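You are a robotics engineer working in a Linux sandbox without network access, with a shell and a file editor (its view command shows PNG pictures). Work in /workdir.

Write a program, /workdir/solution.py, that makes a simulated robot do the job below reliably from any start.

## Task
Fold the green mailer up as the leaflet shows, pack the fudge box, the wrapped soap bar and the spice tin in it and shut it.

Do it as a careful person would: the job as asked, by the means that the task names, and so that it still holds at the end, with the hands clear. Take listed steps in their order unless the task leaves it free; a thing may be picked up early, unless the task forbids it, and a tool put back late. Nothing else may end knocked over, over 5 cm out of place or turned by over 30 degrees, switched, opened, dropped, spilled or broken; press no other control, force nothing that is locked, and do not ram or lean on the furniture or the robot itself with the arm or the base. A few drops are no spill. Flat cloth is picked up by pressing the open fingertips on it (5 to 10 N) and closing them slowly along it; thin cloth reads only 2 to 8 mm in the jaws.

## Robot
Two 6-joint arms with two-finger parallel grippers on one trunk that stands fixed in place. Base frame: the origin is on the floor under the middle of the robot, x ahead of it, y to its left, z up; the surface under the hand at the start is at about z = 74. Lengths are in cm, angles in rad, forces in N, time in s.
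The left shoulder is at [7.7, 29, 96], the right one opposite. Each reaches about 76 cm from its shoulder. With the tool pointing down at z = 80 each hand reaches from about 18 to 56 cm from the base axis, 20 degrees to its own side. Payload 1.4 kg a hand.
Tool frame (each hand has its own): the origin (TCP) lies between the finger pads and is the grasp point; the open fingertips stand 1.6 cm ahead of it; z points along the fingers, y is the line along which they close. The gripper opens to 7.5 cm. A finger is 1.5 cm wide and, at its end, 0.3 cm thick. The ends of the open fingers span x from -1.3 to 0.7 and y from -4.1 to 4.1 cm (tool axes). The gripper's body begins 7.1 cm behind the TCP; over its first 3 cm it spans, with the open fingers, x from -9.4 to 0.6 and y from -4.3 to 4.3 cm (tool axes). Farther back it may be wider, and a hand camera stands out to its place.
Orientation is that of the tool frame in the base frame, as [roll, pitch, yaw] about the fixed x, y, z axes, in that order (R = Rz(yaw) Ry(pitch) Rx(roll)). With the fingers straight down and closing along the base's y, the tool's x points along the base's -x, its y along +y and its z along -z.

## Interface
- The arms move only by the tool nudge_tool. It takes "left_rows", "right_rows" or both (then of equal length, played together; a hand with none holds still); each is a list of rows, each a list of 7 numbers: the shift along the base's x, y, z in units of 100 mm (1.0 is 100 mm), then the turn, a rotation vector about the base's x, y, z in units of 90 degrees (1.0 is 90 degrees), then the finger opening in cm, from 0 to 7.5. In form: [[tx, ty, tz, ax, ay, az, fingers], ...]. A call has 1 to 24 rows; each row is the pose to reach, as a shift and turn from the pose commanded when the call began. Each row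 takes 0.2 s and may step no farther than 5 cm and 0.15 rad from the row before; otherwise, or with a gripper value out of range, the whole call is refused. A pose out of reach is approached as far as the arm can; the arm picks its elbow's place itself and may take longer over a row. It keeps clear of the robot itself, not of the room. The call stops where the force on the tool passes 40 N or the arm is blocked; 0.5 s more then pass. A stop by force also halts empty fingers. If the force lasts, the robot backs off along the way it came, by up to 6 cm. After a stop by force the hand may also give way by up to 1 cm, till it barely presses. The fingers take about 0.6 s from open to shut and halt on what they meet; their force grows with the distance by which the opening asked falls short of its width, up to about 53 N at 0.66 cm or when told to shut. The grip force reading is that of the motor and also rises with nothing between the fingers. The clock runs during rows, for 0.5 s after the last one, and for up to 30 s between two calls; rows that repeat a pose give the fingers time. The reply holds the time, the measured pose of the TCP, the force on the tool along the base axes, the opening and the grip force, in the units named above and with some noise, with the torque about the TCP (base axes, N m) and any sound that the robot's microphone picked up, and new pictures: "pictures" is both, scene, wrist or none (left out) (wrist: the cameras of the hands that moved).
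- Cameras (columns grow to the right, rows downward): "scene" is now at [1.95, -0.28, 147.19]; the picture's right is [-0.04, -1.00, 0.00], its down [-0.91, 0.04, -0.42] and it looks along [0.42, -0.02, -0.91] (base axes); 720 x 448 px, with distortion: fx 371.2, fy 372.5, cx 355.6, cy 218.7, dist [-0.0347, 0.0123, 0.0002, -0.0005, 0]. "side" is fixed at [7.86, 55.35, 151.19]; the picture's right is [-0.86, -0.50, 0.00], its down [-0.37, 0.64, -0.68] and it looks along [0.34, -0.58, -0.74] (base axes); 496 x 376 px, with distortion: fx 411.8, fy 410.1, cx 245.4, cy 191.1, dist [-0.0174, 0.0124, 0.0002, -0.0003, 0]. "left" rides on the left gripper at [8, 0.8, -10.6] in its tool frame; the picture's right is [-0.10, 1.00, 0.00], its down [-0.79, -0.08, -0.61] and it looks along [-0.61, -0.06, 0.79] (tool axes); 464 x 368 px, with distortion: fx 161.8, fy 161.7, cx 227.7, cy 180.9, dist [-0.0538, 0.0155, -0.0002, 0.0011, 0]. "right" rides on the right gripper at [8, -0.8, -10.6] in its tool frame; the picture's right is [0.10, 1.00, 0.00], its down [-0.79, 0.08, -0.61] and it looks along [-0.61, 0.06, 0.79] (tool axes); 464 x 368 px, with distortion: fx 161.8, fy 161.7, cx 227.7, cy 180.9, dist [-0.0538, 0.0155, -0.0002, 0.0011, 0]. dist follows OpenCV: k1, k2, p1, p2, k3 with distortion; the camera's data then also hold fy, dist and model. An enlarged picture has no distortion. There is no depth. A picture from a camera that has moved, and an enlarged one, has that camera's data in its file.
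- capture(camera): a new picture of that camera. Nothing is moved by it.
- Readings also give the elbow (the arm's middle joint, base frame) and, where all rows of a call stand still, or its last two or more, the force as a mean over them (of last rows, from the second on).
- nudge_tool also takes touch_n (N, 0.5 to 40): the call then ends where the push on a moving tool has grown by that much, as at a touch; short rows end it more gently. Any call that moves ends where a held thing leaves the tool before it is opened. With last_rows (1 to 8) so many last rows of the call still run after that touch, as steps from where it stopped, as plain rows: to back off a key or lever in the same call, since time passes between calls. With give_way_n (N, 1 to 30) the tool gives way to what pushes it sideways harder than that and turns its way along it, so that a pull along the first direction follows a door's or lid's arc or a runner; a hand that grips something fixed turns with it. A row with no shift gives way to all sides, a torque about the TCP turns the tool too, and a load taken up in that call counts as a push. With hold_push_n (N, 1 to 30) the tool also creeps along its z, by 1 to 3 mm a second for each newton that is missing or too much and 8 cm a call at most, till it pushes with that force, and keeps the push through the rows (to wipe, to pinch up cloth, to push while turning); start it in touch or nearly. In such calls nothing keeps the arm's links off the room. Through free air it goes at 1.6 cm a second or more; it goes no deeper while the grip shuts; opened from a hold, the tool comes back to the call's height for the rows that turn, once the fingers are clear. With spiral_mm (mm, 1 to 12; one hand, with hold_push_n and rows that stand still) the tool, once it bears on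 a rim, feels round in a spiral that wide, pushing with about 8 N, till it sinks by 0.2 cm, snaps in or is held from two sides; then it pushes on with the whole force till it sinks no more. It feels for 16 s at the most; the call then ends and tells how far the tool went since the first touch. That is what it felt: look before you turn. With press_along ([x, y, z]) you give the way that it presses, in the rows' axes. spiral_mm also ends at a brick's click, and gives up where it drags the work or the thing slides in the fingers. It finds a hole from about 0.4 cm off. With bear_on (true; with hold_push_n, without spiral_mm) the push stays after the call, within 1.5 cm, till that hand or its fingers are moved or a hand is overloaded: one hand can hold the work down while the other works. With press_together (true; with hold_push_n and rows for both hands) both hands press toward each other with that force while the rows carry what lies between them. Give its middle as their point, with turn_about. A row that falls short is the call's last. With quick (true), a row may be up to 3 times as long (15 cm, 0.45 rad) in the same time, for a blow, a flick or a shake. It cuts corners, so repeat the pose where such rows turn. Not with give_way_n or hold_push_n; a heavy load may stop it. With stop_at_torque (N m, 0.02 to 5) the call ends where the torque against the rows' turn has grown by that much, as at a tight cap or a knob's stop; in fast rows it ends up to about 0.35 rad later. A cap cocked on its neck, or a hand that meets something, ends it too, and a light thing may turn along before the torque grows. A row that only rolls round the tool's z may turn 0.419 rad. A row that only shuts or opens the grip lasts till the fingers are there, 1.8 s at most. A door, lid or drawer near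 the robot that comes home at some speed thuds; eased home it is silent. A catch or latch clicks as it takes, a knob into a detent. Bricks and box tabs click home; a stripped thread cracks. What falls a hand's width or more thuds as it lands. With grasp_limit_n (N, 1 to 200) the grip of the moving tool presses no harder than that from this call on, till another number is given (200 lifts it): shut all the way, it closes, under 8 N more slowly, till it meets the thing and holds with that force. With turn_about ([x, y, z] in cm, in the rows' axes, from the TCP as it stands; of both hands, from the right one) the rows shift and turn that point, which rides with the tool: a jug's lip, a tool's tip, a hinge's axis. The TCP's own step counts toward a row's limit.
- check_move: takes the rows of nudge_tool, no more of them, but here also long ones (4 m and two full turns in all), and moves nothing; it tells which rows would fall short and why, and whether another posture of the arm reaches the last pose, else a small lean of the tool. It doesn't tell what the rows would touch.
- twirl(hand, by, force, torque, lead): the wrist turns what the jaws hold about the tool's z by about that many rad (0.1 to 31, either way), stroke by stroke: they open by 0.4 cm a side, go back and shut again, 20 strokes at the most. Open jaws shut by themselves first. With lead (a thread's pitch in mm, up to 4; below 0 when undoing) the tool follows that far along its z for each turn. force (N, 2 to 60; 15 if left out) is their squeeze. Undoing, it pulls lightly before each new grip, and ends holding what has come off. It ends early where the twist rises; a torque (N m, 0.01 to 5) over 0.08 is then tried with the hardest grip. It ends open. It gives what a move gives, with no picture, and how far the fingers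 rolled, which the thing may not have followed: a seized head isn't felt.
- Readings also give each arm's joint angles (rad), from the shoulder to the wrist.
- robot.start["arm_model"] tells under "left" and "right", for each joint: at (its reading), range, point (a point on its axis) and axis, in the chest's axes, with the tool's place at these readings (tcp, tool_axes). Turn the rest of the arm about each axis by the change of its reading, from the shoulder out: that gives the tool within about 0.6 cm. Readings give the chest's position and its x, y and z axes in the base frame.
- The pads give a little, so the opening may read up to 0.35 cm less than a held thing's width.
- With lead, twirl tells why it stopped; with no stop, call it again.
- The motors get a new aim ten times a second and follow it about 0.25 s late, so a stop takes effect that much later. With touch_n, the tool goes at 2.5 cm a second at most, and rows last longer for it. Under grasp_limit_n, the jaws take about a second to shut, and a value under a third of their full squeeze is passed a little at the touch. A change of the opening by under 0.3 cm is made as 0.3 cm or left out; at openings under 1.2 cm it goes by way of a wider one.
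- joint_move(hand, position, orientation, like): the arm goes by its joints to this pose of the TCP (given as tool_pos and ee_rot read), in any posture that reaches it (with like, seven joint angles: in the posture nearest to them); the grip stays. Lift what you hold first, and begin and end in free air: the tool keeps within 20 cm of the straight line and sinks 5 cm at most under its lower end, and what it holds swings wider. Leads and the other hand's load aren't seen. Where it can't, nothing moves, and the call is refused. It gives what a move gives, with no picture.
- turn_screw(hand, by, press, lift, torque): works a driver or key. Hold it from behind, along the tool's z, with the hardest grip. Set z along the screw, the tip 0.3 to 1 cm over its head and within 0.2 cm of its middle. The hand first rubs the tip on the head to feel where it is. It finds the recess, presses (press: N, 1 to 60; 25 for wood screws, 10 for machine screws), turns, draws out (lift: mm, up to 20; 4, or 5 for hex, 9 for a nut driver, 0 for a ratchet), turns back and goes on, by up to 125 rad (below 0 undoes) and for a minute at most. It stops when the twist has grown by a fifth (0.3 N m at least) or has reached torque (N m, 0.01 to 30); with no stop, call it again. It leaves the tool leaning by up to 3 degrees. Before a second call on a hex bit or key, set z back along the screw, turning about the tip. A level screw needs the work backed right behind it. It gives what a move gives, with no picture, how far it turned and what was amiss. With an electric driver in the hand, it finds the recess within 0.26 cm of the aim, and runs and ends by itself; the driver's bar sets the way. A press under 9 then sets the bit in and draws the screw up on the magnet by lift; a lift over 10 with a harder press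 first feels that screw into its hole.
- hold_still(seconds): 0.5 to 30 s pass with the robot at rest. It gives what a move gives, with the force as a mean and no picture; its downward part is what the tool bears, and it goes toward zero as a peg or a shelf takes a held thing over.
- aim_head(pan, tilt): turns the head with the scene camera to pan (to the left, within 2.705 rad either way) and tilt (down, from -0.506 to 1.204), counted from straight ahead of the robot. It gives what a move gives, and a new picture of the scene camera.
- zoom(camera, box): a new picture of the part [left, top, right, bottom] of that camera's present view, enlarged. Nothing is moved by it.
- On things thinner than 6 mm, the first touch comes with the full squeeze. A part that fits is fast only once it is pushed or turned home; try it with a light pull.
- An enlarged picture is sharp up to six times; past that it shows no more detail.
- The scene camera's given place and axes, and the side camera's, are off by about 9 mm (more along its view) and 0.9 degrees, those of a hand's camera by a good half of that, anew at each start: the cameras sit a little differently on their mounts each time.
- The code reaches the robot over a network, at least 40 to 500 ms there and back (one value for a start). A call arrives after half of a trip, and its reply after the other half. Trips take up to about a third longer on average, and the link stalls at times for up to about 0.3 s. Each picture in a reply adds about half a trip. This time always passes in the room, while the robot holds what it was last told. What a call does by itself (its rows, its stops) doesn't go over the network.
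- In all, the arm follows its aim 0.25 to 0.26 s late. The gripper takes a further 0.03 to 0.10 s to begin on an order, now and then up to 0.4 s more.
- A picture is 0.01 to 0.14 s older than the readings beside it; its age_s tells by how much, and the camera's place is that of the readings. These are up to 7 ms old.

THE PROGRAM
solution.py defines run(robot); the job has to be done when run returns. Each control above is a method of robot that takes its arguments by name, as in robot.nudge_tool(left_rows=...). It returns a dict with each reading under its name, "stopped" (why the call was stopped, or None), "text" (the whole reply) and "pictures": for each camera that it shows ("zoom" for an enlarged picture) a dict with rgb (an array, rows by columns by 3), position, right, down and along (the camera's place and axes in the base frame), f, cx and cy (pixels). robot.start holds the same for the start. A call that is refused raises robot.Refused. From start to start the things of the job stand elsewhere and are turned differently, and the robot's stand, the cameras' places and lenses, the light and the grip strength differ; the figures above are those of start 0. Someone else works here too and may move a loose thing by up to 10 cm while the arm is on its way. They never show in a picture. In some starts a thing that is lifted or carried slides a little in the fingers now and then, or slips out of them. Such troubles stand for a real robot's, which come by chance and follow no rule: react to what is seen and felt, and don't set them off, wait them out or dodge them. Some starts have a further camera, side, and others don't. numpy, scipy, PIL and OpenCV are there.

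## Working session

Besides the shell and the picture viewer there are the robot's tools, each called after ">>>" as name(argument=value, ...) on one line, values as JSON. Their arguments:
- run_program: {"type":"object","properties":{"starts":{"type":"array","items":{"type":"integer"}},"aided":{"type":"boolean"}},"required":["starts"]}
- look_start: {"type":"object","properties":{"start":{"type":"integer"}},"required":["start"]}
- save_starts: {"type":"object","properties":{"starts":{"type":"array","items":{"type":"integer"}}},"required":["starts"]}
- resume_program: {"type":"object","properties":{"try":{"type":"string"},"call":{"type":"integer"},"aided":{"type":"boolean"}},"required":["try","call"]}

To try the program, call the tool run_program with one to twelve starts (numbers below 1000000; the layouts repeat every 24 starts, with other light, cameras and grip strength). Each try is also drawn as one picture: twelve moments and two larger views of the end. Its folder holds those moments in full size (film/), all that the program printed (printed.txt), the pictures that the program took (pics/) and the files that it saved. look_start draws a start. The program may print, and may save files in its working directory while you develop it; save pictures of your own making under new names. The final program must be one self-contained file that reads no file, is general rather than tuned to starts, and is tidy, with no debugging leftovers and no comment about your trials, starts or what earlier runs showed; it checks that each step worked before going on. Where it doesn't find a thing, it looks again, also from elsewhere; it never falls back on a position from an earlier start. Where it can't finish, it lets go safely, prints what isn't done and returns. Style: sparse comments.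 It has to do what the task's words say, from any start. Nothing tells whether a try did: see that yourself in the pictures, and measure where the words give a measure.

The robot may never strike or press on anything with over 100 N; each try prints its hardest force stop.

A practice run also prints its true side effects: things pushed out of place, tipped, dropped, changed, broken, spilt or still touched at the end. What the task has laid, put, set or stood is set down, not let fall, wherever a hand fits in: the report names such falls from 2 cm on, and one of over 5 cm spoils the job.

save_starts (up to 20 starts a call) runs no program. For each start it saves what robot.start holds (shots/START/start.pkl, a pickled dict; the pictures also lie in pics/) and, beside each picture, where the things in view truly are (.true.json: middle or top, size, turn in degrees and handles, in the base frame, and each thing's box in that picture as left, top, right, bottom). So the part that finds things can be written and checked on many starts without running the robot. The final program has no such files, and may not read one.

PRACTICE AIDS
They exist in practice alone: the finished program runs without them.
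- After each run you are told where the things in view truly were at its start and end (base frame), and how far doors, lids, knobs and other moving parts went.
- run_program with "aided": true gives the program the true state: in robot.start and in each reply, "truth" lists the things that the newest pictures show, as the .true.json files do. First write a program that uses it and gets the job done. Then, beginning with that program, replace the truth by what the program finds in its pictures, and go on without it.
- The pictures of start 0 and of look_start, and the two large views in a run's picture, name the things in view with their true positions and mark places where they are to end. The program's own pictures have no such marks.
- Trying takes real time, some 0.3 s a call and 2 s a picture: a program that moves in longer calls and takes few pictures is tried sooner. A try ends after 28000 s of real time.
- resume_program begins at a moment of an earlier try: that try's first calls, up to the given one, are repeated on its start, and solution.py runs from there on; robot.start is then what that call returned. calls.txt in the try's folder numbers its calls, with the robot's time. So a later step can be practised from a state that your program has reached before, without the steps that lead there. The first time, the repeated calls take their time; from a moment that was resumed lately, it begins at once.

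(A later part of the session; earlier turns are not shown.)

```bash
cd /workdir && cat src/d_eyes.py src/e_poses.py
```

```text
# ---------------------------------------------------------------- the cameras

def camera_pose(picture):
    axes = np.stack([picture["right"], picture["down"], picture["along"]], 1)
    return np.array(picture["position"], float), Rotation.from_matrix(axes).as_matrix()


def change_between(pose, other):
    return np.r_[(other[0] - pose[0]) @ pose[1], rotvec(pose[1].T @ other[1])]


class Eyes:
    """The cameras. The flat blank serves as a gauge for how they and the arms truly sit."""
    HEAD_DOUBT, HAND_DOUBT = np.repeat([1, 0.016], 3), np.repeat([1, 0.1], 3)

    def __init__(self, body):
        self.body, self.robot, self.fix = body, body.robot, np.zeros(6)
        self.told = {h: change_between(body.arm[h].reading, camera_pose(self.robot.start["pictures"][h])) for h in HANDS}
        self.mount = dict(self.told)

    def balls(self):
        """What the robot hides with its arms and its chest."""
        chest = np.linspace((7.8, -33, 100), (7.8, 33, 100), 23), np.full(23, 4.8)
        centres, radii = map(np.concatenate, zip(chest, *(arm.kin.spheres(arm.q, arm.width) for arm in self.body.arm.values())))
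        return centres, radii * 1.15 + 0.4

    def survey(self, pan=0.0, tilt=1.12):
        picture = self.robot.aim_head(pan=pan, tilt=tilt)["pictures"]["scene"]
        self.head = camera_pose(picture)
        self.wide = View(picture, nudged(self.head, self.fix), self.balls())
        return self.wide

    def close_up(self, points, margin=3):
        pixels = self.wide.pixels(np.concatenate([points + margin * (X + Y), points - margin * (X + Y)]))
        box = np.r_[np.clip(pixels.min(0), 0, self.wide.size - 60), np.clip(pixels.max(0), 60, self.wide.size)]
        picture = self.robot.zoom(camera="scene", box=[int(v) for v in box])["pictures"]["zoom"]
        return View(picture, nudged(camera_pose(picture), self.fix), self.balls())

    def wrist(self, h):
        picture, arm = self.robot.capture(camera=h)["pictures"][h], self.body.arm[h]
        p, R = camera_pose(picture)
        tool = R @ turned(self.told[h][3:]).T
        arm.q = arm.nominal.solve(p - tool @ self.told[h][:3], tool, arm.q)[0]
        return View(picture, nudged(arm.kin.pose(arm.q), self.mount[h]), self.balls())

    def gauge_head(self, blank):
        view = self.close_up(blank.surface(), 4)
        found = view.resect(blank, view.pose, (25, 15, 8, 4, 3, 3), self.HEAD_DOUBT * 2)
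        if found is None:
            raise Stuck("the mailer doesn't look like a flat blank")
        (p, R), turn = found[0], -np.degrees(rotvec(found[0][1] @ self.head[1].T)[2])
        self.fix = change_between(self.head, (blank.origin + rot(Z, turn) @ (p - blank.origin), rot(Z, turn) @ R))
        return blank.at(blank.x, blank.y, blank.turn + turn)

    def sight(self, h, blank):
        view = self.wrist(h)
        found = view.resect(blank, view.pose, (25, 25, 15, 15, 8, 4, 3, 3), self.HAND_DOUBT)
        return [(self.body.arm[h].q, *found)] if found else []

    def gauge_arm(self, h, sights):
        """The joints' offsets, the shift and tilt of the arm's foot, and the camera's seat that explain the sights."""
        doubt, usual = np.repeat([0.04, 2, 0.007, 0.5, 0.008], [6, 3, 2, 3, 3]), np.eye(17)[10] * -0.017

        def model(c):
            seat = change_between((TCP, np.eye(3)), nudged(nudged((TCP, np.eye(3)), self.told[h]), c[11:]))
            return self.body.arm[h].nominal.corrected(c[:6], c[6:9], c[9:11]), seat

        def misses(c):
            kin, seat = model(c)
            seen = [weight @ change_between(pose, nudged(kin.pose(q), seat)) for q, pose, weight in sights]
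            return np.concatenate(seen + [(c - usual) / doubt])

        return model(least_squares(misses, usual, loss="soft_l1", f_scale=2, x_scale=doubt).x)

    def gauge_arms(self, blank, sights):
        """Fits both arms, then shifts everything so that the readings are right on the whole."""
        errors = []
        for h, arm in self.body.arm.items():
            arm.kin, self.mount[h] = self.gauge_arm(h, sights[h])
            errors += [arm.kin.pose(q)[0] - arm.nominal.pose(q)[0] for q, _, _ in sights[h]]
        shift = -np.mean(errors, 0) * (X + Y)
        for arm in self.body.arm.values():
            arm.kin = arm.kin.corrected(0, shift, (0, 0))
        self.fix[:3] += shift @ self.head[1]
        return blank.at(blank.x + shift[0], blank.y + shift[1], blank.turn)

    def mailer(self, guesses, changed):
        """Looks where the mailer should be, and then over the whole table."""
        for attempt in range(3):
            self.near = self.close_up(np.concatenate([m.surface() for m in guesses]), 5)
            found, support = follow(self.near, guesses, changed)
            if support > 0.6 - 0.07 * attempt:
                return found
            wide = self.survey()
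            guesses = [locate(wide, m, range(-90, 91, 5))[1] for m in guesses[:2] + [found]]
            changed = NAMES if attempt else changed
        raise Stuck("the mailer isn't seen standing on its base")

    def goods(self, kinds, places):
        """Looks at each part of the table under its own exposure, and then from the hands, till all goods are plain to see."""
        candidates, found = [], []
        for source in (-33, 33, 0, *HANDS):
            outlines = Outlines(self.wrist(source) if source in HANDS else self.close_up(vec((40, source, TABLE + 1)), 22))
            candidates += [good for kind in sorted(set(kinds)) for good in outlines.candidates(kind, places)]
            missing, found = list(kinds), []
            for good in sorted(candidates, key=lambda good: -good.support):
                if good.kind in missing and not any(map(good.overlaps, found)):
                    missing.remove(good.kind)
                    found.append(good)
            if not missing and found[-1].support > 0.48:
                break
        return found


# ---------------------------------------------------------------- where the fingers go
# Each is a goal for hand h at mailer m, written for the right hand in the mailer's axes.

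FRONT, OUTWARD = -Y, X
LID_HINGE, LID_LENGTH = vec(0, 5.65, 6.25), 11.05


def lean(tilt, bearing=0):
    """The fingers' way for a hand that leans by tilt: at bearing 0 outward, at 90 toward the robot."""
    (c, s), (out, front) = cos_sin(tilt), cos_sin(bearing)
    return -vec(s * out, -s * front, c)


def slant(out, front):
    return -vec(np.tan(rad(out)), -np.tan(rad(front)), 1)


def tilted(out, front):
    R = rot(Y, out) @ rot(X, front)
    return -R[:, 2], -R[:, 1]


def finger(grip, which):
    return vec(0, which * grip / 2, 1.6)


def panel_axes(flat, inner, fold):
    """The way along a panel and its inner normal, once it is folded from these."""
    c, s = cos_sin(fold)
    return flat * c + inner * s, inner * c - flat * s


def at_side_edge(m, h, fold, u, z, push, lift):
    along, normal = panel_axes(OUTWARD, Z, fold)
    aslant = rot(Z, 9)
    return m.goal(h, vec(u - 6.4, 0, z) + 6.4 * along, aslant @ slant(min(15, 85 - fold), -9), aslant @ FRONT, 7.5,
                  normal * lift - along * push, finger(7.5, -1))


def round_inner_wall(m, h, depth, grip, slope, front):
    along = panel_axes(OUTWARD, Z, slope)[0]
    return m.goal(h, vec(16.5, 0, CARD) + along * (6 - depth), panel_axes(-along, Y, front)[0], FRONT, grip)


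def at_front_wall(m, h, fold, gain, gap=0):
    """The front finger's pad lifts the wall by its edge, and later its tip pushes on the face."""
    along, normal = panel_axes(FRONT, Z, fold)
    front, grip = ramp(fold, [60, 150], [18, 8]), ramp(fold, [50, 100], [7.5, 4])
    below = np.clip(6.3 * np.sin(rad(m["front"])) - 0.15, 0.3, 1.6)
    tip = along * 6.3 + below * slant(0, front) if fold < 72 else along * 4.65 - normal * 0.2
    low = ramp(m["front"], [6, 10], [3, 0])
    lift = gain * ramp(fold - m["front"], [0, 15, 60, 80], [0, 4.2, 4.5, 5.5]) - ramp(fold - m["front"], [0, 8], [low, 0])
    force = normal * lift - along * ramp(fold, [30, 60], [6 + low, 0])
    return m.goal(h, vec(5, -5.65 - gap, 0.15) + tip, slant(ramp(fold, [20, 110], [14, 27]), front), OUTWARD, grip,
                  force, finger(grip, 1))


def under_lid(m, h, fold, gain, r, u, gap=0):
    along, normal = panel_axes(Y, Z, fold)
    tip = vec(u, 5.65, 0.15) + along * r - normal * (ramp(fold, [20, 70, 110], [2.6, 1.2, 0.6]) + gap)
    way = lean(ramp(fold, [20, 70, 120, 160], [58, 55, 40, 25]), ramp(fold, [20, 60, 110, 150], [5, -10, -10, 0]))
    return m.goal(h, np.maximum(tip, (-99, -99, 1.5)), way, FRONT, 0, normal * gain * 27 / r)


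def on_back_wall(m, h, fold, r, press):
    return m.goal(h, vec(3, 5.65, 0.5) + panel_axes(Y, Z, fold)[0] * r, slant(15, -3), FRONT, 0, -press * Z)


def at_ear(m, h, wall, fold, gain, gap=0):
    back = wall == "back"
    give = ramp(fold, [0, 20, 60, 100, 140, 175], [0, 3, 3, 0, -6, -14]) * (gain > 0)
    up, inner = panel_axes(Y if back else FRONT, Z, m[wall] + give)
    along, normal = panel_axes(OUTWARD, inner, fold)
    tip = (vec(9.5, 5.65 if back else -5.65, 0.15) + up * (ramp(fold, [90, 150], [2.2, 1.5]) + 0.4 * back)
           + along * ramp(fold, [0, 40, 100, 150], [3.4, 2.8, 2.8, 3.5]) - normal * (0.6 + gap))
    if back:
        tilt, bearing, roll = (ramp(fold, [20, 45, 60, 80, 100, 140, 160], row) for row in (
            [55, 50, 45, 45, 45, 45, 45], [-6, 25, 48, 65, 72, 76, 76], [8, 10, 5, 15, 35, 52, 55]))
        z = lean(tilt, bearing)
        x = rot(-z, roll) @ frame(z, rot(Z, -bearing) @ FRONT)[:, 0]
    else:
        z = slant(ramp(fold, [-30, 0, 90], [5, 10, 25]), ramp(fold, [0, 90, 170], [10, 12, 5]))
        x = rot(Z, np.clip(fold, 30, 90)) @ -OUTWARD
    return m.goal(h, tip, z, x, 0, normal * gain * ramp(fold, [60, 130, 175], [1.3, 2, 3]))


def round_ear(m, h, wall, fold, grip, press=0, u=9.7):
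    back = wall == "back"
    up, inner = panel_axes(Y if back else FRONT, Z, fold)
    tilt = 40 - 0.7 * (92 - fold) if back else 18 + 0.7 * (92 - fold)
    return m.goal(h, vec(u, 5.65 if back else -5.65, 0.15) + up * 2.6 + inner * 3.7, *tilted(0, tilt), grip, -press * Z, TCP)


def lifting_side(m, h, fold, slope, r, grip, lift=0):
    along, normal = panel_axes(OUTWARD, Z, fold)
    tip = vec(9.8, 0, 0.15) + along * 6.77 + panel_axes(OUTWARD, Z, slope)[0] * r
    return m.goal(h, tip, *tilted(90 - slope, 25), grip, normal * lift)


def rolling_side(m, h, u, z, out, grip, push=0, press=0):
    """The outer finger stands the outer wall up while the inner one rolls the inner wall over."""
    return m.goal(h, vec(u, ramp(out, [28, 55], [3.1, 1.5]), z), *tilted(out, ramp(out, [0, 28, 55], [49, 42, 30])), grip,
                  vec(-push, 0, -press), finger(grip, -1))


def astride_side(m, h, back, grip, press=0):
    return m.goal(h, vec(9.55, 3.1, 2), *tilted(0, 49), grip).backed(back).pushing(-press * Z)


def astride_front(m, h, grip):
    return m.goal(h, vec(3.2, -5.65, 3.8), slant(18, 4), OUTWARD, grip)


def on_ridge(m, h, z, press, inward=0):
    return m.goal(h, vec(9.4 - inward / 20, -4.1, z), *tilted(-inward, 56), 1.5, -press * Z, PALM)


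def round_lid(m, h, fold, u, ahead, grip, r=6.8, pull=0):
    """From the side, with the front fingertip that far ahead of the lid."""
    up, inner = panel_axes(Z, FRONT, fold)
    return m.goal(h, LID_HINGE + OUTWARD * u + up * r + inner * ahead, panel_axes(-up, -OUTWARD, 58)[0], up, grip,
                  (inner - up) * pull, finger(grip, -1))


def round_wing(m, h, fold, tilt, grip, r=4):
    up, inner = panel_axes(Z, FRONT, lid_tilt(m))
    along = panel_axes(OUTWARD, inner, fold)[0]
    return m.goal(h, LID_HINGE + OUTWARD * 8.73 + up * 7.2 + along * r, panel_axes(-up, -along, tilt)[0], along, grip, at=TCP)


def lid_tilt(m):
    return m["back"] + m["lid"] - 90


def on_outside(lid, r, flap=0, s=0):
    """A point on the outside of the lid, or of its flap."""
    along, inner = panel_axes(Z, FRONT, lid + flap)
    return LID_HINGE + OUTWARD * 1.5 + panel_axes(Z, FRONT, lid)[0] * r + along * s - inner * 0.15


def from_top(tilt, out):
    return panel_axes(-panel_axes(Z, FRONT, tilt)[0], -OUTWARD, out)[0], OUTWARD


def at_flap(m, h, lid, fold, tilt, grip, s, force, at):
    return m.goal(h, on_outside(lid, LID_LENGTH, fold - lid, s), *from_top(tilt, 10), grip, force, at)


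def over_corner(m, h, lid, flap, s, r, gap, press=0, push=0, least_tilt=0):
    """The front finger on the flap and the rear one on the lid."""
    front, inner = on_outside(lid, LID_LENGTH, flap, s), panel_axes(Z, FRONT, lid)[1]
    span = on_outside(lid, r) - front
    tilt = max(least_tilt, np.degrees(np.arctan2(span[2], span[1])))
    grip = min(7.5, span @ inner / (panel_axes(Y, Z, tilt)[0] @ inner) + gap)
    return m.goal(h, front, *from_top(tilt, 16), grip, vec(0, push, -press), finger(grip, 1))


def on_lid(m, h, lid, r, press=0, tilt=0, grip=7.5):
    return m.goal(h, on_outside(lid, r), *from_top(tilt, 10), grip, -press * Z, finger(grip, -1))


def beside_box(m, h):
    return m.goal(h, (16, 0, 19), lean(55), OUTWARD, 0)


def parked(h):
    return Goal(vec(27, -40 * SIDE[h], 98), frame(-Z, -X), 0)


def round_good(kind, centre, axes, grip, tilt=24):
    """The hand leans along the first of the good's axes and closes along the second."""
    return Goal(centre + axes @ vec(0.5 if kind == "tin" else tilt / 18.5, 0, 1.1), axes @ frame(panel_axes(-Z, -X, tilt)[0], X), grip)


def grips_on(good, askew):
    """The grips from which a good can be laid in the mailer, or those that just serve to shift it."""
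    tilts, sways, skews = ((24, 5, -14), (0, -10, 10), (0, -15, 15)) if askew else ([24], [0], [0])
    turns = range(0, 360, 30) if good.kind == "tin" else [turn + skew for turn in (0, 180) for skew in skews]
    return [round_good(good.kind, good.centre + Z * abs(sway) / 20, rot(Z, turn) @ good.axes @ rot(X, sway), 7.5, tilt)
            for sway in sways for tilt in tilts for turn in turns]


SIGHTS = [((12, 0, 10), lean(0), FRONT), ((22, 0, 7), lean(15), FRONT), ((14, -4, 12), tilted(45, 25)[0], FRONT),
          ((11, 3, 7), tilted(0, 49)[0], FRONT), ((12, -8, 14), slant(10, -10), FRONT), ((20, -8, 16), lean(10), FRONT - X),
          ((11, 6, 10), lean(55, -10), FRONT), ((10, 3, 13), lean(58), Z), ((13, 2, 13), lean(55), OUTWARD),
          ((13, -3, 15), slant(16, 20), OUTWARD), ((15, -2, 9), tilted(0, 20)[0], OUTWARD), ((15, -4, 7), slant(18, 4), OUTWARD)]
```

```bash
cd /workdir && sed -n 1,390p src/f_job.py
```

```text
# ---------------------------------------------------------------- the job

# Room that the mailer and the fingers need on the table, as half widths and spans of v.
LID_FLAT = [(14.8, -11.8, 22.5), (8.5, 20, 28.3)]
ROOM_FLAT, ROOM_CREASED = LID_FLAT + [(22.9, -5.4, 5.4), (25.3, -2, 4)], LID_FLAT + [(20, -5.4, 5.4)]
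ROOM_RAISED = [(20, -5.4, 5.4), (14.8, -13, 13), (8.5, 12, 19)]
ROOM_WALLED, ROOM_BOX = [(23, -6, 6), (15.5, -8, 10)], [(15, -12, 10)]


class Hands:
    """Moves that all steps share."""

    def __init__(self, robot):
        self.body = Body(robot)
        self.eyes = Eyes(self.body)
        self.m, self.edge, self.clutter, self.goods, self.holding = None, None, np.zeros((0, 3)), [], {}
        self.unpacked, self.failed = ["block", "block", "tin"], []

    def things(self):
        return np.concatenate([self.clutter] + [good.surface() for good in self.goods])

    def room(self, h):
        other = self.body.arm[OTHER[h]]
        return Room(np.r_[self.things(), self.m.surface()], other.kin.spheres(other.q, other.width))

    def hindrance(self, h, goal):
        """By how much the arm would fall short of a goal or meet the robot's front; a goal that failed once counts too."""
        miss = max(self.body.arm[h].kin.reach(goal.raised(z))[1] for z in (0, 7))
        failed = any(norm(goal.p - old.p) < 0.7 and norm(goal.R - old.R) < 0.15 for old in self.failed)
        return miss + max(0, 16.7 - (goal.p + HAND_CORNERS @ goal.R.T)[:, 0].min()) + failed

    def awkwardness(self, h, goals):
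        """For each goal, how hard it is to get to and how near it brings the arm to things."""
        kin, room, costs = self.body.arm[h].kin, self.room(h), []
        for goal in goals:
            q = kin.reach(goal)[0]
            centres, radii = kin.spheres(q, goal.grip)
            costs.append(30 * self.hindrance(h, goal) + (np.maximum(2.5 + radii - room.clearance(centres), 0) ** 2).sum() + abs(q[5]))
        return np.array(costs)

    def handiest(self, h, goals):
        return goals[np.argmin(self.awkwardness(h, goals))]

    def go(self, goals, load=0, **options):
        ways = {h: self.room(h).route(self.body.arm[h], goal, load) for h, goal in goals.items()}
        self.body.move(ways, 3.5, **options)

    def one(self, h, goals, speed, rest=0, **options):
        self.body.move({h: goals}, speed, rest, **options)

    def both(self, pose, ways, speed, rest=0):
        """Both hands through the poses with these arguments."""
        self.body.move({h: [pose(h, *args) for args in ways] for h in HANDS}, speed, rest)

    def approach(self, goals, distance):
        self.go({h: goal.backed(distance) for h, goal in goals.items()})
        self.body.move({h: [goal] for h, goal in goals.items()}, 2.5)

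    def park(self, *hands):
        away = [h for h in hands if norm(self.body.arm[h].here.p - parked(h).p) > 4]
        if away:
            self.go({h: parked(h) for h in away})
        for h in hands:
            if self.body.arm[h].adrift:
                self.body.anchor(h)

    def hold(self, h, tip, z, x, press):
        """Holds the mailer down with shut fingers, and sees where it lies then."""
        goal = self.m.goal(h, vec(*tip, CARD), z, x, 0)
        self.approach({h: goal.backed(2)}, 8)
        self.holding[h] = goal.pushing(-0.6 * press * Z)
        self.one(h, [goal, self.holding[h]], 1, 1)
        self.holding[h] = self.holding[h].pushing(-np.clip(32 - self.body.arm[h].strain, 0, 0.4 * press) * Z)
        self.one(h, [self.holding[h]], 1, 1)
        self.look({"base": 0})

    def release(self):
        for h in list(self.holding):
            goal = self.holding.pop(h)
            self.one(h, [goal.slack(), goal.backed(10)], 2)

    def let_go(self):
        """After a stop: opens the fingers a little and draws the hands back the way they point, a holding one last."""
        order, self.holding = sorted(HANDS, key=lambda h: h in self.holding), {}
        for h in order:
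            arm = self.body.arm[h]
            arm.contact = TIP
            if norm(arm.here.p - parked(h).p) > 4:
                loose = arm.here.opened(min(7.5, arm.width + 2))
                for goal in (loose, loose.backed(8), loose.raised(9), loose.shifted(6 * (Z - Y * SIDE[h]))):
                    with suppress(Stopped):
                        self.one(h, [goal], 1.5, 2, grasp_limit_n=200)
                        if goal is not loose and arm.point()[2] > TABLE + 7:
                            break

    def withdraw(self):
        for _ in range(3):
            self.let_go()
            with suppress(Stopped):
                return self.park(*HANDS)
        raise Stuck("a hand is caught")

    def as_heard(self, m):
        """The tabs' click tells better than a picture does whether a side is latched."""
        for h in HANDS:
            if h in self.body.clicked:
                m = m.folded({f"{h} {part}": 89.5 for part in SIDE_PARTS} | {"base": 0, "front": 88.5, "back": 88.5})
            elif h in m.latched:
                m = m.folded({h + " top": 20, h + " inner": 75})
        return m

    def look(self, expected=None, before=None):
        """Sees where the mailer lies and how it is folded: as expected, as it was before, or otherwise."""
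        m, expected = self.m, expected or {}
        guesses = [m.folded(expected)] + ([before.at(m.x, m.y, m.turn)] if before else [])
        self.m = self.as_heard(self.eyes.mailer([self.as_heard(guess) for guess in guesses], expected))
        if self.m.latched and lid_tilt(self.m) > 35 and not self.unpacked:
            self.go({"right": beside_box(self.m, "right")})
            self.m = lid_from_side(self.eyes.wrist("right"), self.m)
            self.park("right")

    def recentred(self):
        """Sees where the mailer has been dragged to while hands are on it."""
        m = self.m
        found, support = follow(self.eyes.close_up(m.surface(), 5), [m], ())
        if support > 0.55:
            self.m = m.at(found.x, found.y, found.turn)
        return self.m

    def sweep(self, h, pose, start, legs, speed=1.2):
        """Folds a panel leg by leg, pushing harder where the hand lags, while the other hand holds against it."""
        gain, hold = 1, self.holding[OTHER[h]]
        for leg in ([start], *legs):
            folds = [fold for fold in leg if fold >= start]
            if folds:
                goals = [pose(fold, gain) for fold in folds]
                self.body.move({h: goals, OTHER[h]: [hold.pushing(-0.6 * goal.force * (X + Y)) for goal in goals]}, speed)
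                push = pose(folds[-1], 1).force - pose(folds[-1], 0).force
                if norm(push) > 1:
                    gain = np.clip(self.body.arm[h].exerted @ push / (push @ push), 0.8, 1.8)
        self.one(OTHER[h], [hold], 1)

    def crowding(self, places, needs):
        """For each place, by how much other things intrude on the room that is needed there."""
        x, y, turn = places.T[..., None]
        things = np.unique(np.round(self.things()[:, :2]), axis=0)
        (c, s), dx, dy = cos_sin(turn), things[:, 0] - x, things[:, 1] - y
        u, v = np.abs(dx * s - dy * c), dx * c + dy * s
        gaps = [np.maximum(u - half, np.maximum(low - v, v - high)).min(1, initial=9) for half, low, high in needs]
        return np.maximum(1.5 - np.array(gaps), 0).sum(0)

    def best_place(self, needs, nearest, farthest, turns=(0,)):
        xs = np.arange(nearest + 0.5, farthest + 3.1, 0.5)
        places = np.stack(np.meshgrid(xs, np.arange(-5, 5.1), turns), -1).reshape(-1, 3)
        x, y, turn = places.T
        wanted = np.clip(self.m.x, nearest + 1, max(nearest + 1, farthest - 1))
        costs = 4 * self.crowding(places, needs) + np.maximum(x - farthest, 0) + 0.3 * np.abs(y) + 0.2 * np.abs(turn)
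        return self.m.at(*places[np.argmin(costs + 0.05 * np.abs(x - wanted))])

    def bring(self, needs, nearest, farthest, turns=(0,)):
        """Slides the mailer to where it lies square, between these distances and clear of other things."""
        for slack in (0, 0.5, 1, 1.5):
            m, to = self.m, self.best_place(needs, nearest, farthest, turns)
            here, there = self.crowding(np.array([m.state[:3], to.state[:3]]), needs)
            if (nearest - 0.5 - slack / 2 < m.x < max(farthest, to.x) + 1 + slack and here < there + 0.8 + slack
                    and abs(m.y) < max(abs(to.y), 2) + 2 + slack and abs(m.turn) < max(abs(to.turn) + 4, 8) + 3 * slack):
                return
            self.slide_box(to) if self.m.latched else self.slide_blank(to)
            self.m = to
            self.park(*HANDS)
            self.look()
            if needs is ROOM_FLAT:
                self.find_goods()
        if abs(self.m.turn) > 25 or not nearest - 5 < self.m.x < farthest + 7:
            raise Stuck("the mailer can't be slid within reach")

    def slide_blank(self, to):
        m = self.m
        walled = m["back"] > 30
        if walled:
            middle, across = vec(0, -2.3 if m["back"] > 62 else -0.8, CARD), 7.8 * X
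        else:
            middle = vec(0, np.clip(38 - m.x, -2, 9 if m["back"] < 5 else 1), CARD)
            across = rot(Z, -(m.turn + to.turn) / 2) @ X * 8.5
        spots = {h: middle + across * SIDE[h] for h in HANDS}

        def on(h, place, z=0, force=TCP):
            R = (place if walled else to).goal(h, TCP, slant(10, 10), FRONT).R
            return Goal(place.point(spots[h] + z * Z) - R @ TIP, R, 0, force)

        self.approach({h: on(h, m).backed(2) for h in HANDS}, 7)
        self.both(on, [(m,), (m, 0, -5 * Z)], 1.5, 1)
        change = to.state[:3] - m.state[:3]
        count = int(max(norm(change[:2]), abs(change[2]) / 5) / 2.5) + 2
        for share in [*(np.arange(count) + 1) / count, 1, 1]:
            place = m.at(*m.state[:3] + change * vec(min(1, 1.5 * share), min(1, 1.5 * share), share))
            pull = {h: np.clip(arm.exerted, -6, 6) * (X + Y) for h, arm in self.body.arm.items()}
            self.body.move({h: [on(h, place, 0, pull[h] - 5 * Z)] for h in HANDS}, 1.5)
            if share == 1 and max(norm(arm.shortfall[:2]) for arm in self.body.arm.values()) < 0.7:
                break
        ends = {h: on(h, to).shifted(-arm.shortfall) for h, arm in self.body.arm.items()}
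        self.body.move({h: [end.pushing(-5 * Z), end, end.backed(9)] for h, end in ends.items()}, 2)

    def slide_box(self, to):
        m, h = self.m, "left" if self.m.y + to.y > 0 else "right"
        self.approach({h: astride_front(m, h, 4.5)}, 7)
        self.one(h, [astride_front(m, h, grip) for grip in (2, 0)], 1, 3)
        self.one(h, [astride_front(to, h, 0)], 1, 1)
        self.body.settle(h)
        self.body.fingers({h: 3})
        self.one(h, [astride_front(to, h, 3).backed(7)], 2)

    def find_goods(self):
        view = self.eyes.survey()
        free = (GRID[..., 0] > self.edge + 1) & (GRID[..., 0] < 66) & (np.abs(GRID[..., 1]) < 56)
        free &= cv2.dilate(silhouette(view, self.m), np.ones((5, 5))) == 0
        free &= Room(self.clutter).clearance(np.dstack([GRID, np.full(free.shape, TABLE + 5)])) > 1
        self.goods = self.eyes.goods(self.unpacked, GRID[::2, ::2][free[::2, ::2]])


class Job(Hands):
    def achieve(self, what, done, step, *args, expected=None, tries=4):
        """Repeats a step, and looks after each try, till it is seen to be done."""
        for _ in range(tries):
            before = self.m
            if done(before):
                return
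            try:
                step(*args)
                self.park(*(h for h in HANDS if h not in self.holding))
                self.release()
                self.park(*HANDS)
            except Stopped as why:
                print(f"{step.__name__} was stopped: {why}")
                self.withdraw()
            self.look(expected, before)
        if not done(self.m):
            raise Stuck(what)

    def run(self):
        self.size_up()
        self.fold_tray()
        self.pack_goods()
        self.shut_lid()

    def size_up(self):
        self.body.move({h: [parked(h)] for h in HANDS}, 3.5)
        self.park(*HANDS)
        for _ in range(3):
            blank = self.m = self.gauge(self.find_blank())
            self.park(*HANDS)
            view = self.eyes.survey()
            self.look()
            if norm((self.m.state - blank.state)[:3] * (1, 1, 0.3)) < 0.8:
                break
        self.edge = min(table_edge(view, self.m), self.m.x - 13)
        self.clutter = clutter(view, self.m)
        self.find_goods()

    def find_blank(self):
        for pan, tilt in ((0, 1.12), (0, 0.95), (0.3, 1.1), (-0.3, 1.1)):
            view = self.eyes.survey(pan, tilt)
            score, blank = locate(view, Mailer([40, 0, 0]), range(-180, 180, 6))
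            if score > 0.5:
                return locate(view, blank, range(-4, 5))[1]
        raise Stuck("the mailer wasn't found")

    def gauge(self, blank):
        blank = self.eyes.gauge_head(blank)
        place, sights = blank.at(np.clip(blank.x + 3, 36.5, 41), np.clip(blank.y, -4, 4)), {h: [] for h in HANDS}
        for sight in SIGHTS:
            self.both(lambda h: place.goal(h, *sight, 0), [()], 4, 1)
            for h in HANDS:
                sights[h] += self.eyes.sight(h, blank)
        return self.eyes.gauge_arms(blank, sights)

    # ------------------------------------------------------------ the tray

    def fold_tray(self):
        self.achieve("the inner walls aren't raised", lambda m: min(m.roll(h) for h in HANDS) > 22,
                     self.raise_inner_walls, expected={f"{h} {part}": 20 for h in HANDS for part in ("top", "inner")})
        self.achieve("the long creases aren't started", lambda m: m["front"] > 5 and m["back"] > 9,
                     self.start_creases, expected={"front": 12, "back": 14, "base": 14})
        self.achieve("the back wall isn't raised", lambda m: m["back"] > 36, self.raise_back, expected={"back": 50, "base": 0})
        self.achieve("the front wall isn't up", lambda m: m["front"] > 74, self.fold_front,
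                     expected={"front": 84, **{h + " front ear": -35 for h in HANDS}})
        self.achieve("the back wall isn't up", lambda m: m["back"] > 74, self.fold_back, expected={"back": 82})
        for h in ("right", "left"):
            ears = [f"{h} {wall} ear" for wall in ("back", "front")]
            self.achieve(f"the {h} ears aren't in", lambda m: min(m[ear] for ear in ears) > 66,
                         self.fold_ears, h, expected=dict.fromkeys(ears, 82))
        for h in ("left", "right"):
            self.achieve(f"the {h} outer wall isn't up", lambda m: m[h + " outer"] > 28, self.lift_side, h, expected={h + " outer": 43})
        for h in sorted(HANDS, key=lambda h: self.m[h + " wing"] - SIDE[h]):
            tried = {h + " outer": 50, h + " top": 20, h + " inner": 60, "front": 75, "back": 70}
            self.achieve(f"the {h} wing is in the way", lambda m: m[h + " wing"] < 6 or not self.m.latched,
                         self.push_wing_back, h, expected={h + " wing": -4})
            self.achieve(f"the {h} inner wall isn't rolled in", lambda m: h in m.latched,
                         self.roll_side, h, expected=tried)

    def raise_inner_walls(self):
        """Squeezes the blank between its ends and leads the ends upward, so that the inner walls fold."""
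        self.bring(ROOM_FLAT, max(30, self.edge + 8), 41, (-10, -5, 0, 5, 10))
        m = self.m
        start = {h: m.roll(h) if m.roll(h) > 9 else 0 for h in HANDS}
        u, z = dict.fromkeys(HANDS, 22.5), {h: -0.7 if start[h] else 0 for h in HANDS}

        def edge(h, fold, gap, push, lift):
            return at_side_edge(m, h, max(fold, start[h]), u[h] + gap, z[h], push, lift * (fold >= start[h]))

        def tips(axis):
            return {h: m.local(arm.point(finger(7.5, -SIDE[h])), h)[axis] for h, arm in self.body.arm.items() if not start[h]}

        self.go({h: edge(h, 0, 1.6, 0, 0).raised(4) for h in HANDS})
        self.both(edge, [(0, 1.6, 0, 0), (0, 1.6, 0, -6)], 1, 1)
        z.update(tips(2))
        if max(z.values()) > 1:
            raise Stopped("a finger came down on something")
        self.both(edge, [(0, 1.6, 0, -1), (0, 0, 2, -1.5), (0, 0, 6, -2), (0, 0, 11, -4)], 1)
        u.update(tips(0))
        self.both(edge, [(fold, 0, push, min(1.2, fold / 10)) for fold, push in
                         ((8, 11), (18, 11), (30, 10), (42, 9), (55, 8), (70, 7), (85, 6))] + [(85, 0, 0, 0)], 1.5)
        self.both(lambda h, tip, tilt: m.goal(h, tip, lean(tilt), FRONT, 7.5, at=finger(7.5, -1)),
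                  [((17.5, 0, 8), 5), ((23, 0, 8), 20)], 1.5)

    def start_creases(self):
        """Holds the blank by its inner walls and bends its front wall and then its back wall against the table."""
        m, edge = self.m, self.edge
        end = self.best_place(ROOM_CREASED, max(31.5, edge + 4.5), max(33.5, edge + 6.5))

        def held(h, x, pitch, lift, slope, front, grip=0, depth=4.2):
            goal = round_inner_wall(end.at(x, end.y).pitched(pitch, lift), h, depth, grip, slope, front)
            return goal.pushing(-Y * SIDE[h] * ramp(pitch, [-40, -10], [6, 0]))

        self.go({h: round_inner_wall(m, h, -2, 7.5, 50, -12) for h in HANDS})
        self.both(lambda h, *args: round_inner_wall(m, h, *args), [(3, 7.5, 58, -12)], 2)
        self.both(lambda h, *args: round_inner_wall(m, h, *args), [(4.2, grip, 58, -12) for grip in (7.5, 4, 0)], 0.7, 2)
        if min(arm.width for arm in self.body.arm.values()) < 0.08:
            raise Stopped("an inner wall isn't in the fingers")
        first, nose, tail = max(31, edge + 13), max(41, edge + 16), max(30, edge + 8)
        self.both(held, [(ramp(pitch, [0, 58], [first, nose]), -pitch, ramp(pitch, [0, 25, 58], [0.3, -1.3, -1]), 50, -12)
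                         for pitch in (0, 12, 25, 42, 58)] + [((nose + tail) / 2, -30, 1, 50, -12), (tail, 0, 0, 42, -12)], 1.5)
        self.body.fingers(dict.fromkeys(HANDS, 2.4), 2)
        front = ramp(tail, [31, 37], [12, 24])
        self.both(held, [(tail, 0, 0.4, 42, -12, 2.4), (tail, 0, 0.4, 42, front, 2.4)], 1.5)
        self.body.fingers(dict.fromkeys(HANDS, 0), 2)
        self.both(held, [(tail - pitch / 25, pitch, ramp(pitch, [0, 25], [0, -0.8]), 65, front) for pitch in (0, 15, 33, 52)]
                  + [(tail, 25, 1, 60, front), (end.x + 0.8, 0, 0.3, 42, front)], 1.5)
        self.m = end
        self.body.fingers(dict.fromkeys(HANDS, 2.5), 2)
        self.both(held, [(end.x, 0, 0, 42, front, 3.5, 2), (end.x, 0, 0, 45, front, 4, -4)], 2)

    def fold_front(self):
        self.bring(ROOM_RAISED, max(36.5, self.edge + 15), max(39, self.edge + 17.5))
        self.hold("left", (4, 1.4), slant(18, 0), FRONT, 23)
        m, h = self.m, "right"

        def pressing(fold, force):
            return at_front_wall(m, h, fold, 0).pushing(m.R @ vec(0, 0.3, -1) * force)

        near = at_front_wall(m, h, m["front"], 0, 1.8).slack()
        self.go({h: near.raised(7)})
        self.one(h, [near.raised(1.5)], 2.5, 1)
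        self.one(h, [near, at_front_wall(m, h, m["front"], 0, -0.6).slack()], 0.5)
        self.sweep(h, lambda *args: at_front_wall(m, h, *args), m["front"], ((27, 38), (50, 62), (72, 85), (100, 115), (130, 142)), 1)
        self.one(h, [pressing(142, 10), pressing(148, 19), pressing(154, 25)], 1, 5)
        clear = at_front_wall(m, h, 80, 0, 1.5)
        self.one(h, [pressing(145, 8)] + [at_front_wall(m, h, fold, 0) for fold in (120, 100, 80)] + [clear, clear.raised(8)], 2)
        self.m = m.folded({"front": 82})

    def freer_hand(self):
        return min(HANDS, key=lambda h: self.awkwardness(h, [under_lid(self.m, h, 20, 0, 13, 16.5)])[0] + SIDE[h])

    def raise_back(self):
        self.bring(ROOM_CREASED, max(31.5, self.edge + 4.5), max(33.5, self.edge + 6.5))
        h = self.freer_hand()
        self.hold(OTHER[h], (5.5, -2.5), slant(5, 3), OUTWARD, 22)
        m, start = self.m, self.m["back"]

        def under(fold, gain=0):
            return under_lid(m, h, fold, gain, 13, ramp(fold, [20, 60], [9, 6.5]))

        beside, clear = under_lid(m, h, start, 0, 13, 16.5, 0.3), under_lid(m, h, 48, 0, 13, 18)
        self.go({h: beside.raised(5)})
        self.one(h, [beside, under(start)], 1.8)
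        self.sweep(h, under, start, ((35, 50), (65, 80), (92, 102)))
        self.one(h, [under(85), under(65), under(48), clear, clear.raised(5)], 2.5)
        self.m = m.folded({"back": 50})

    def fold_back(self):
```

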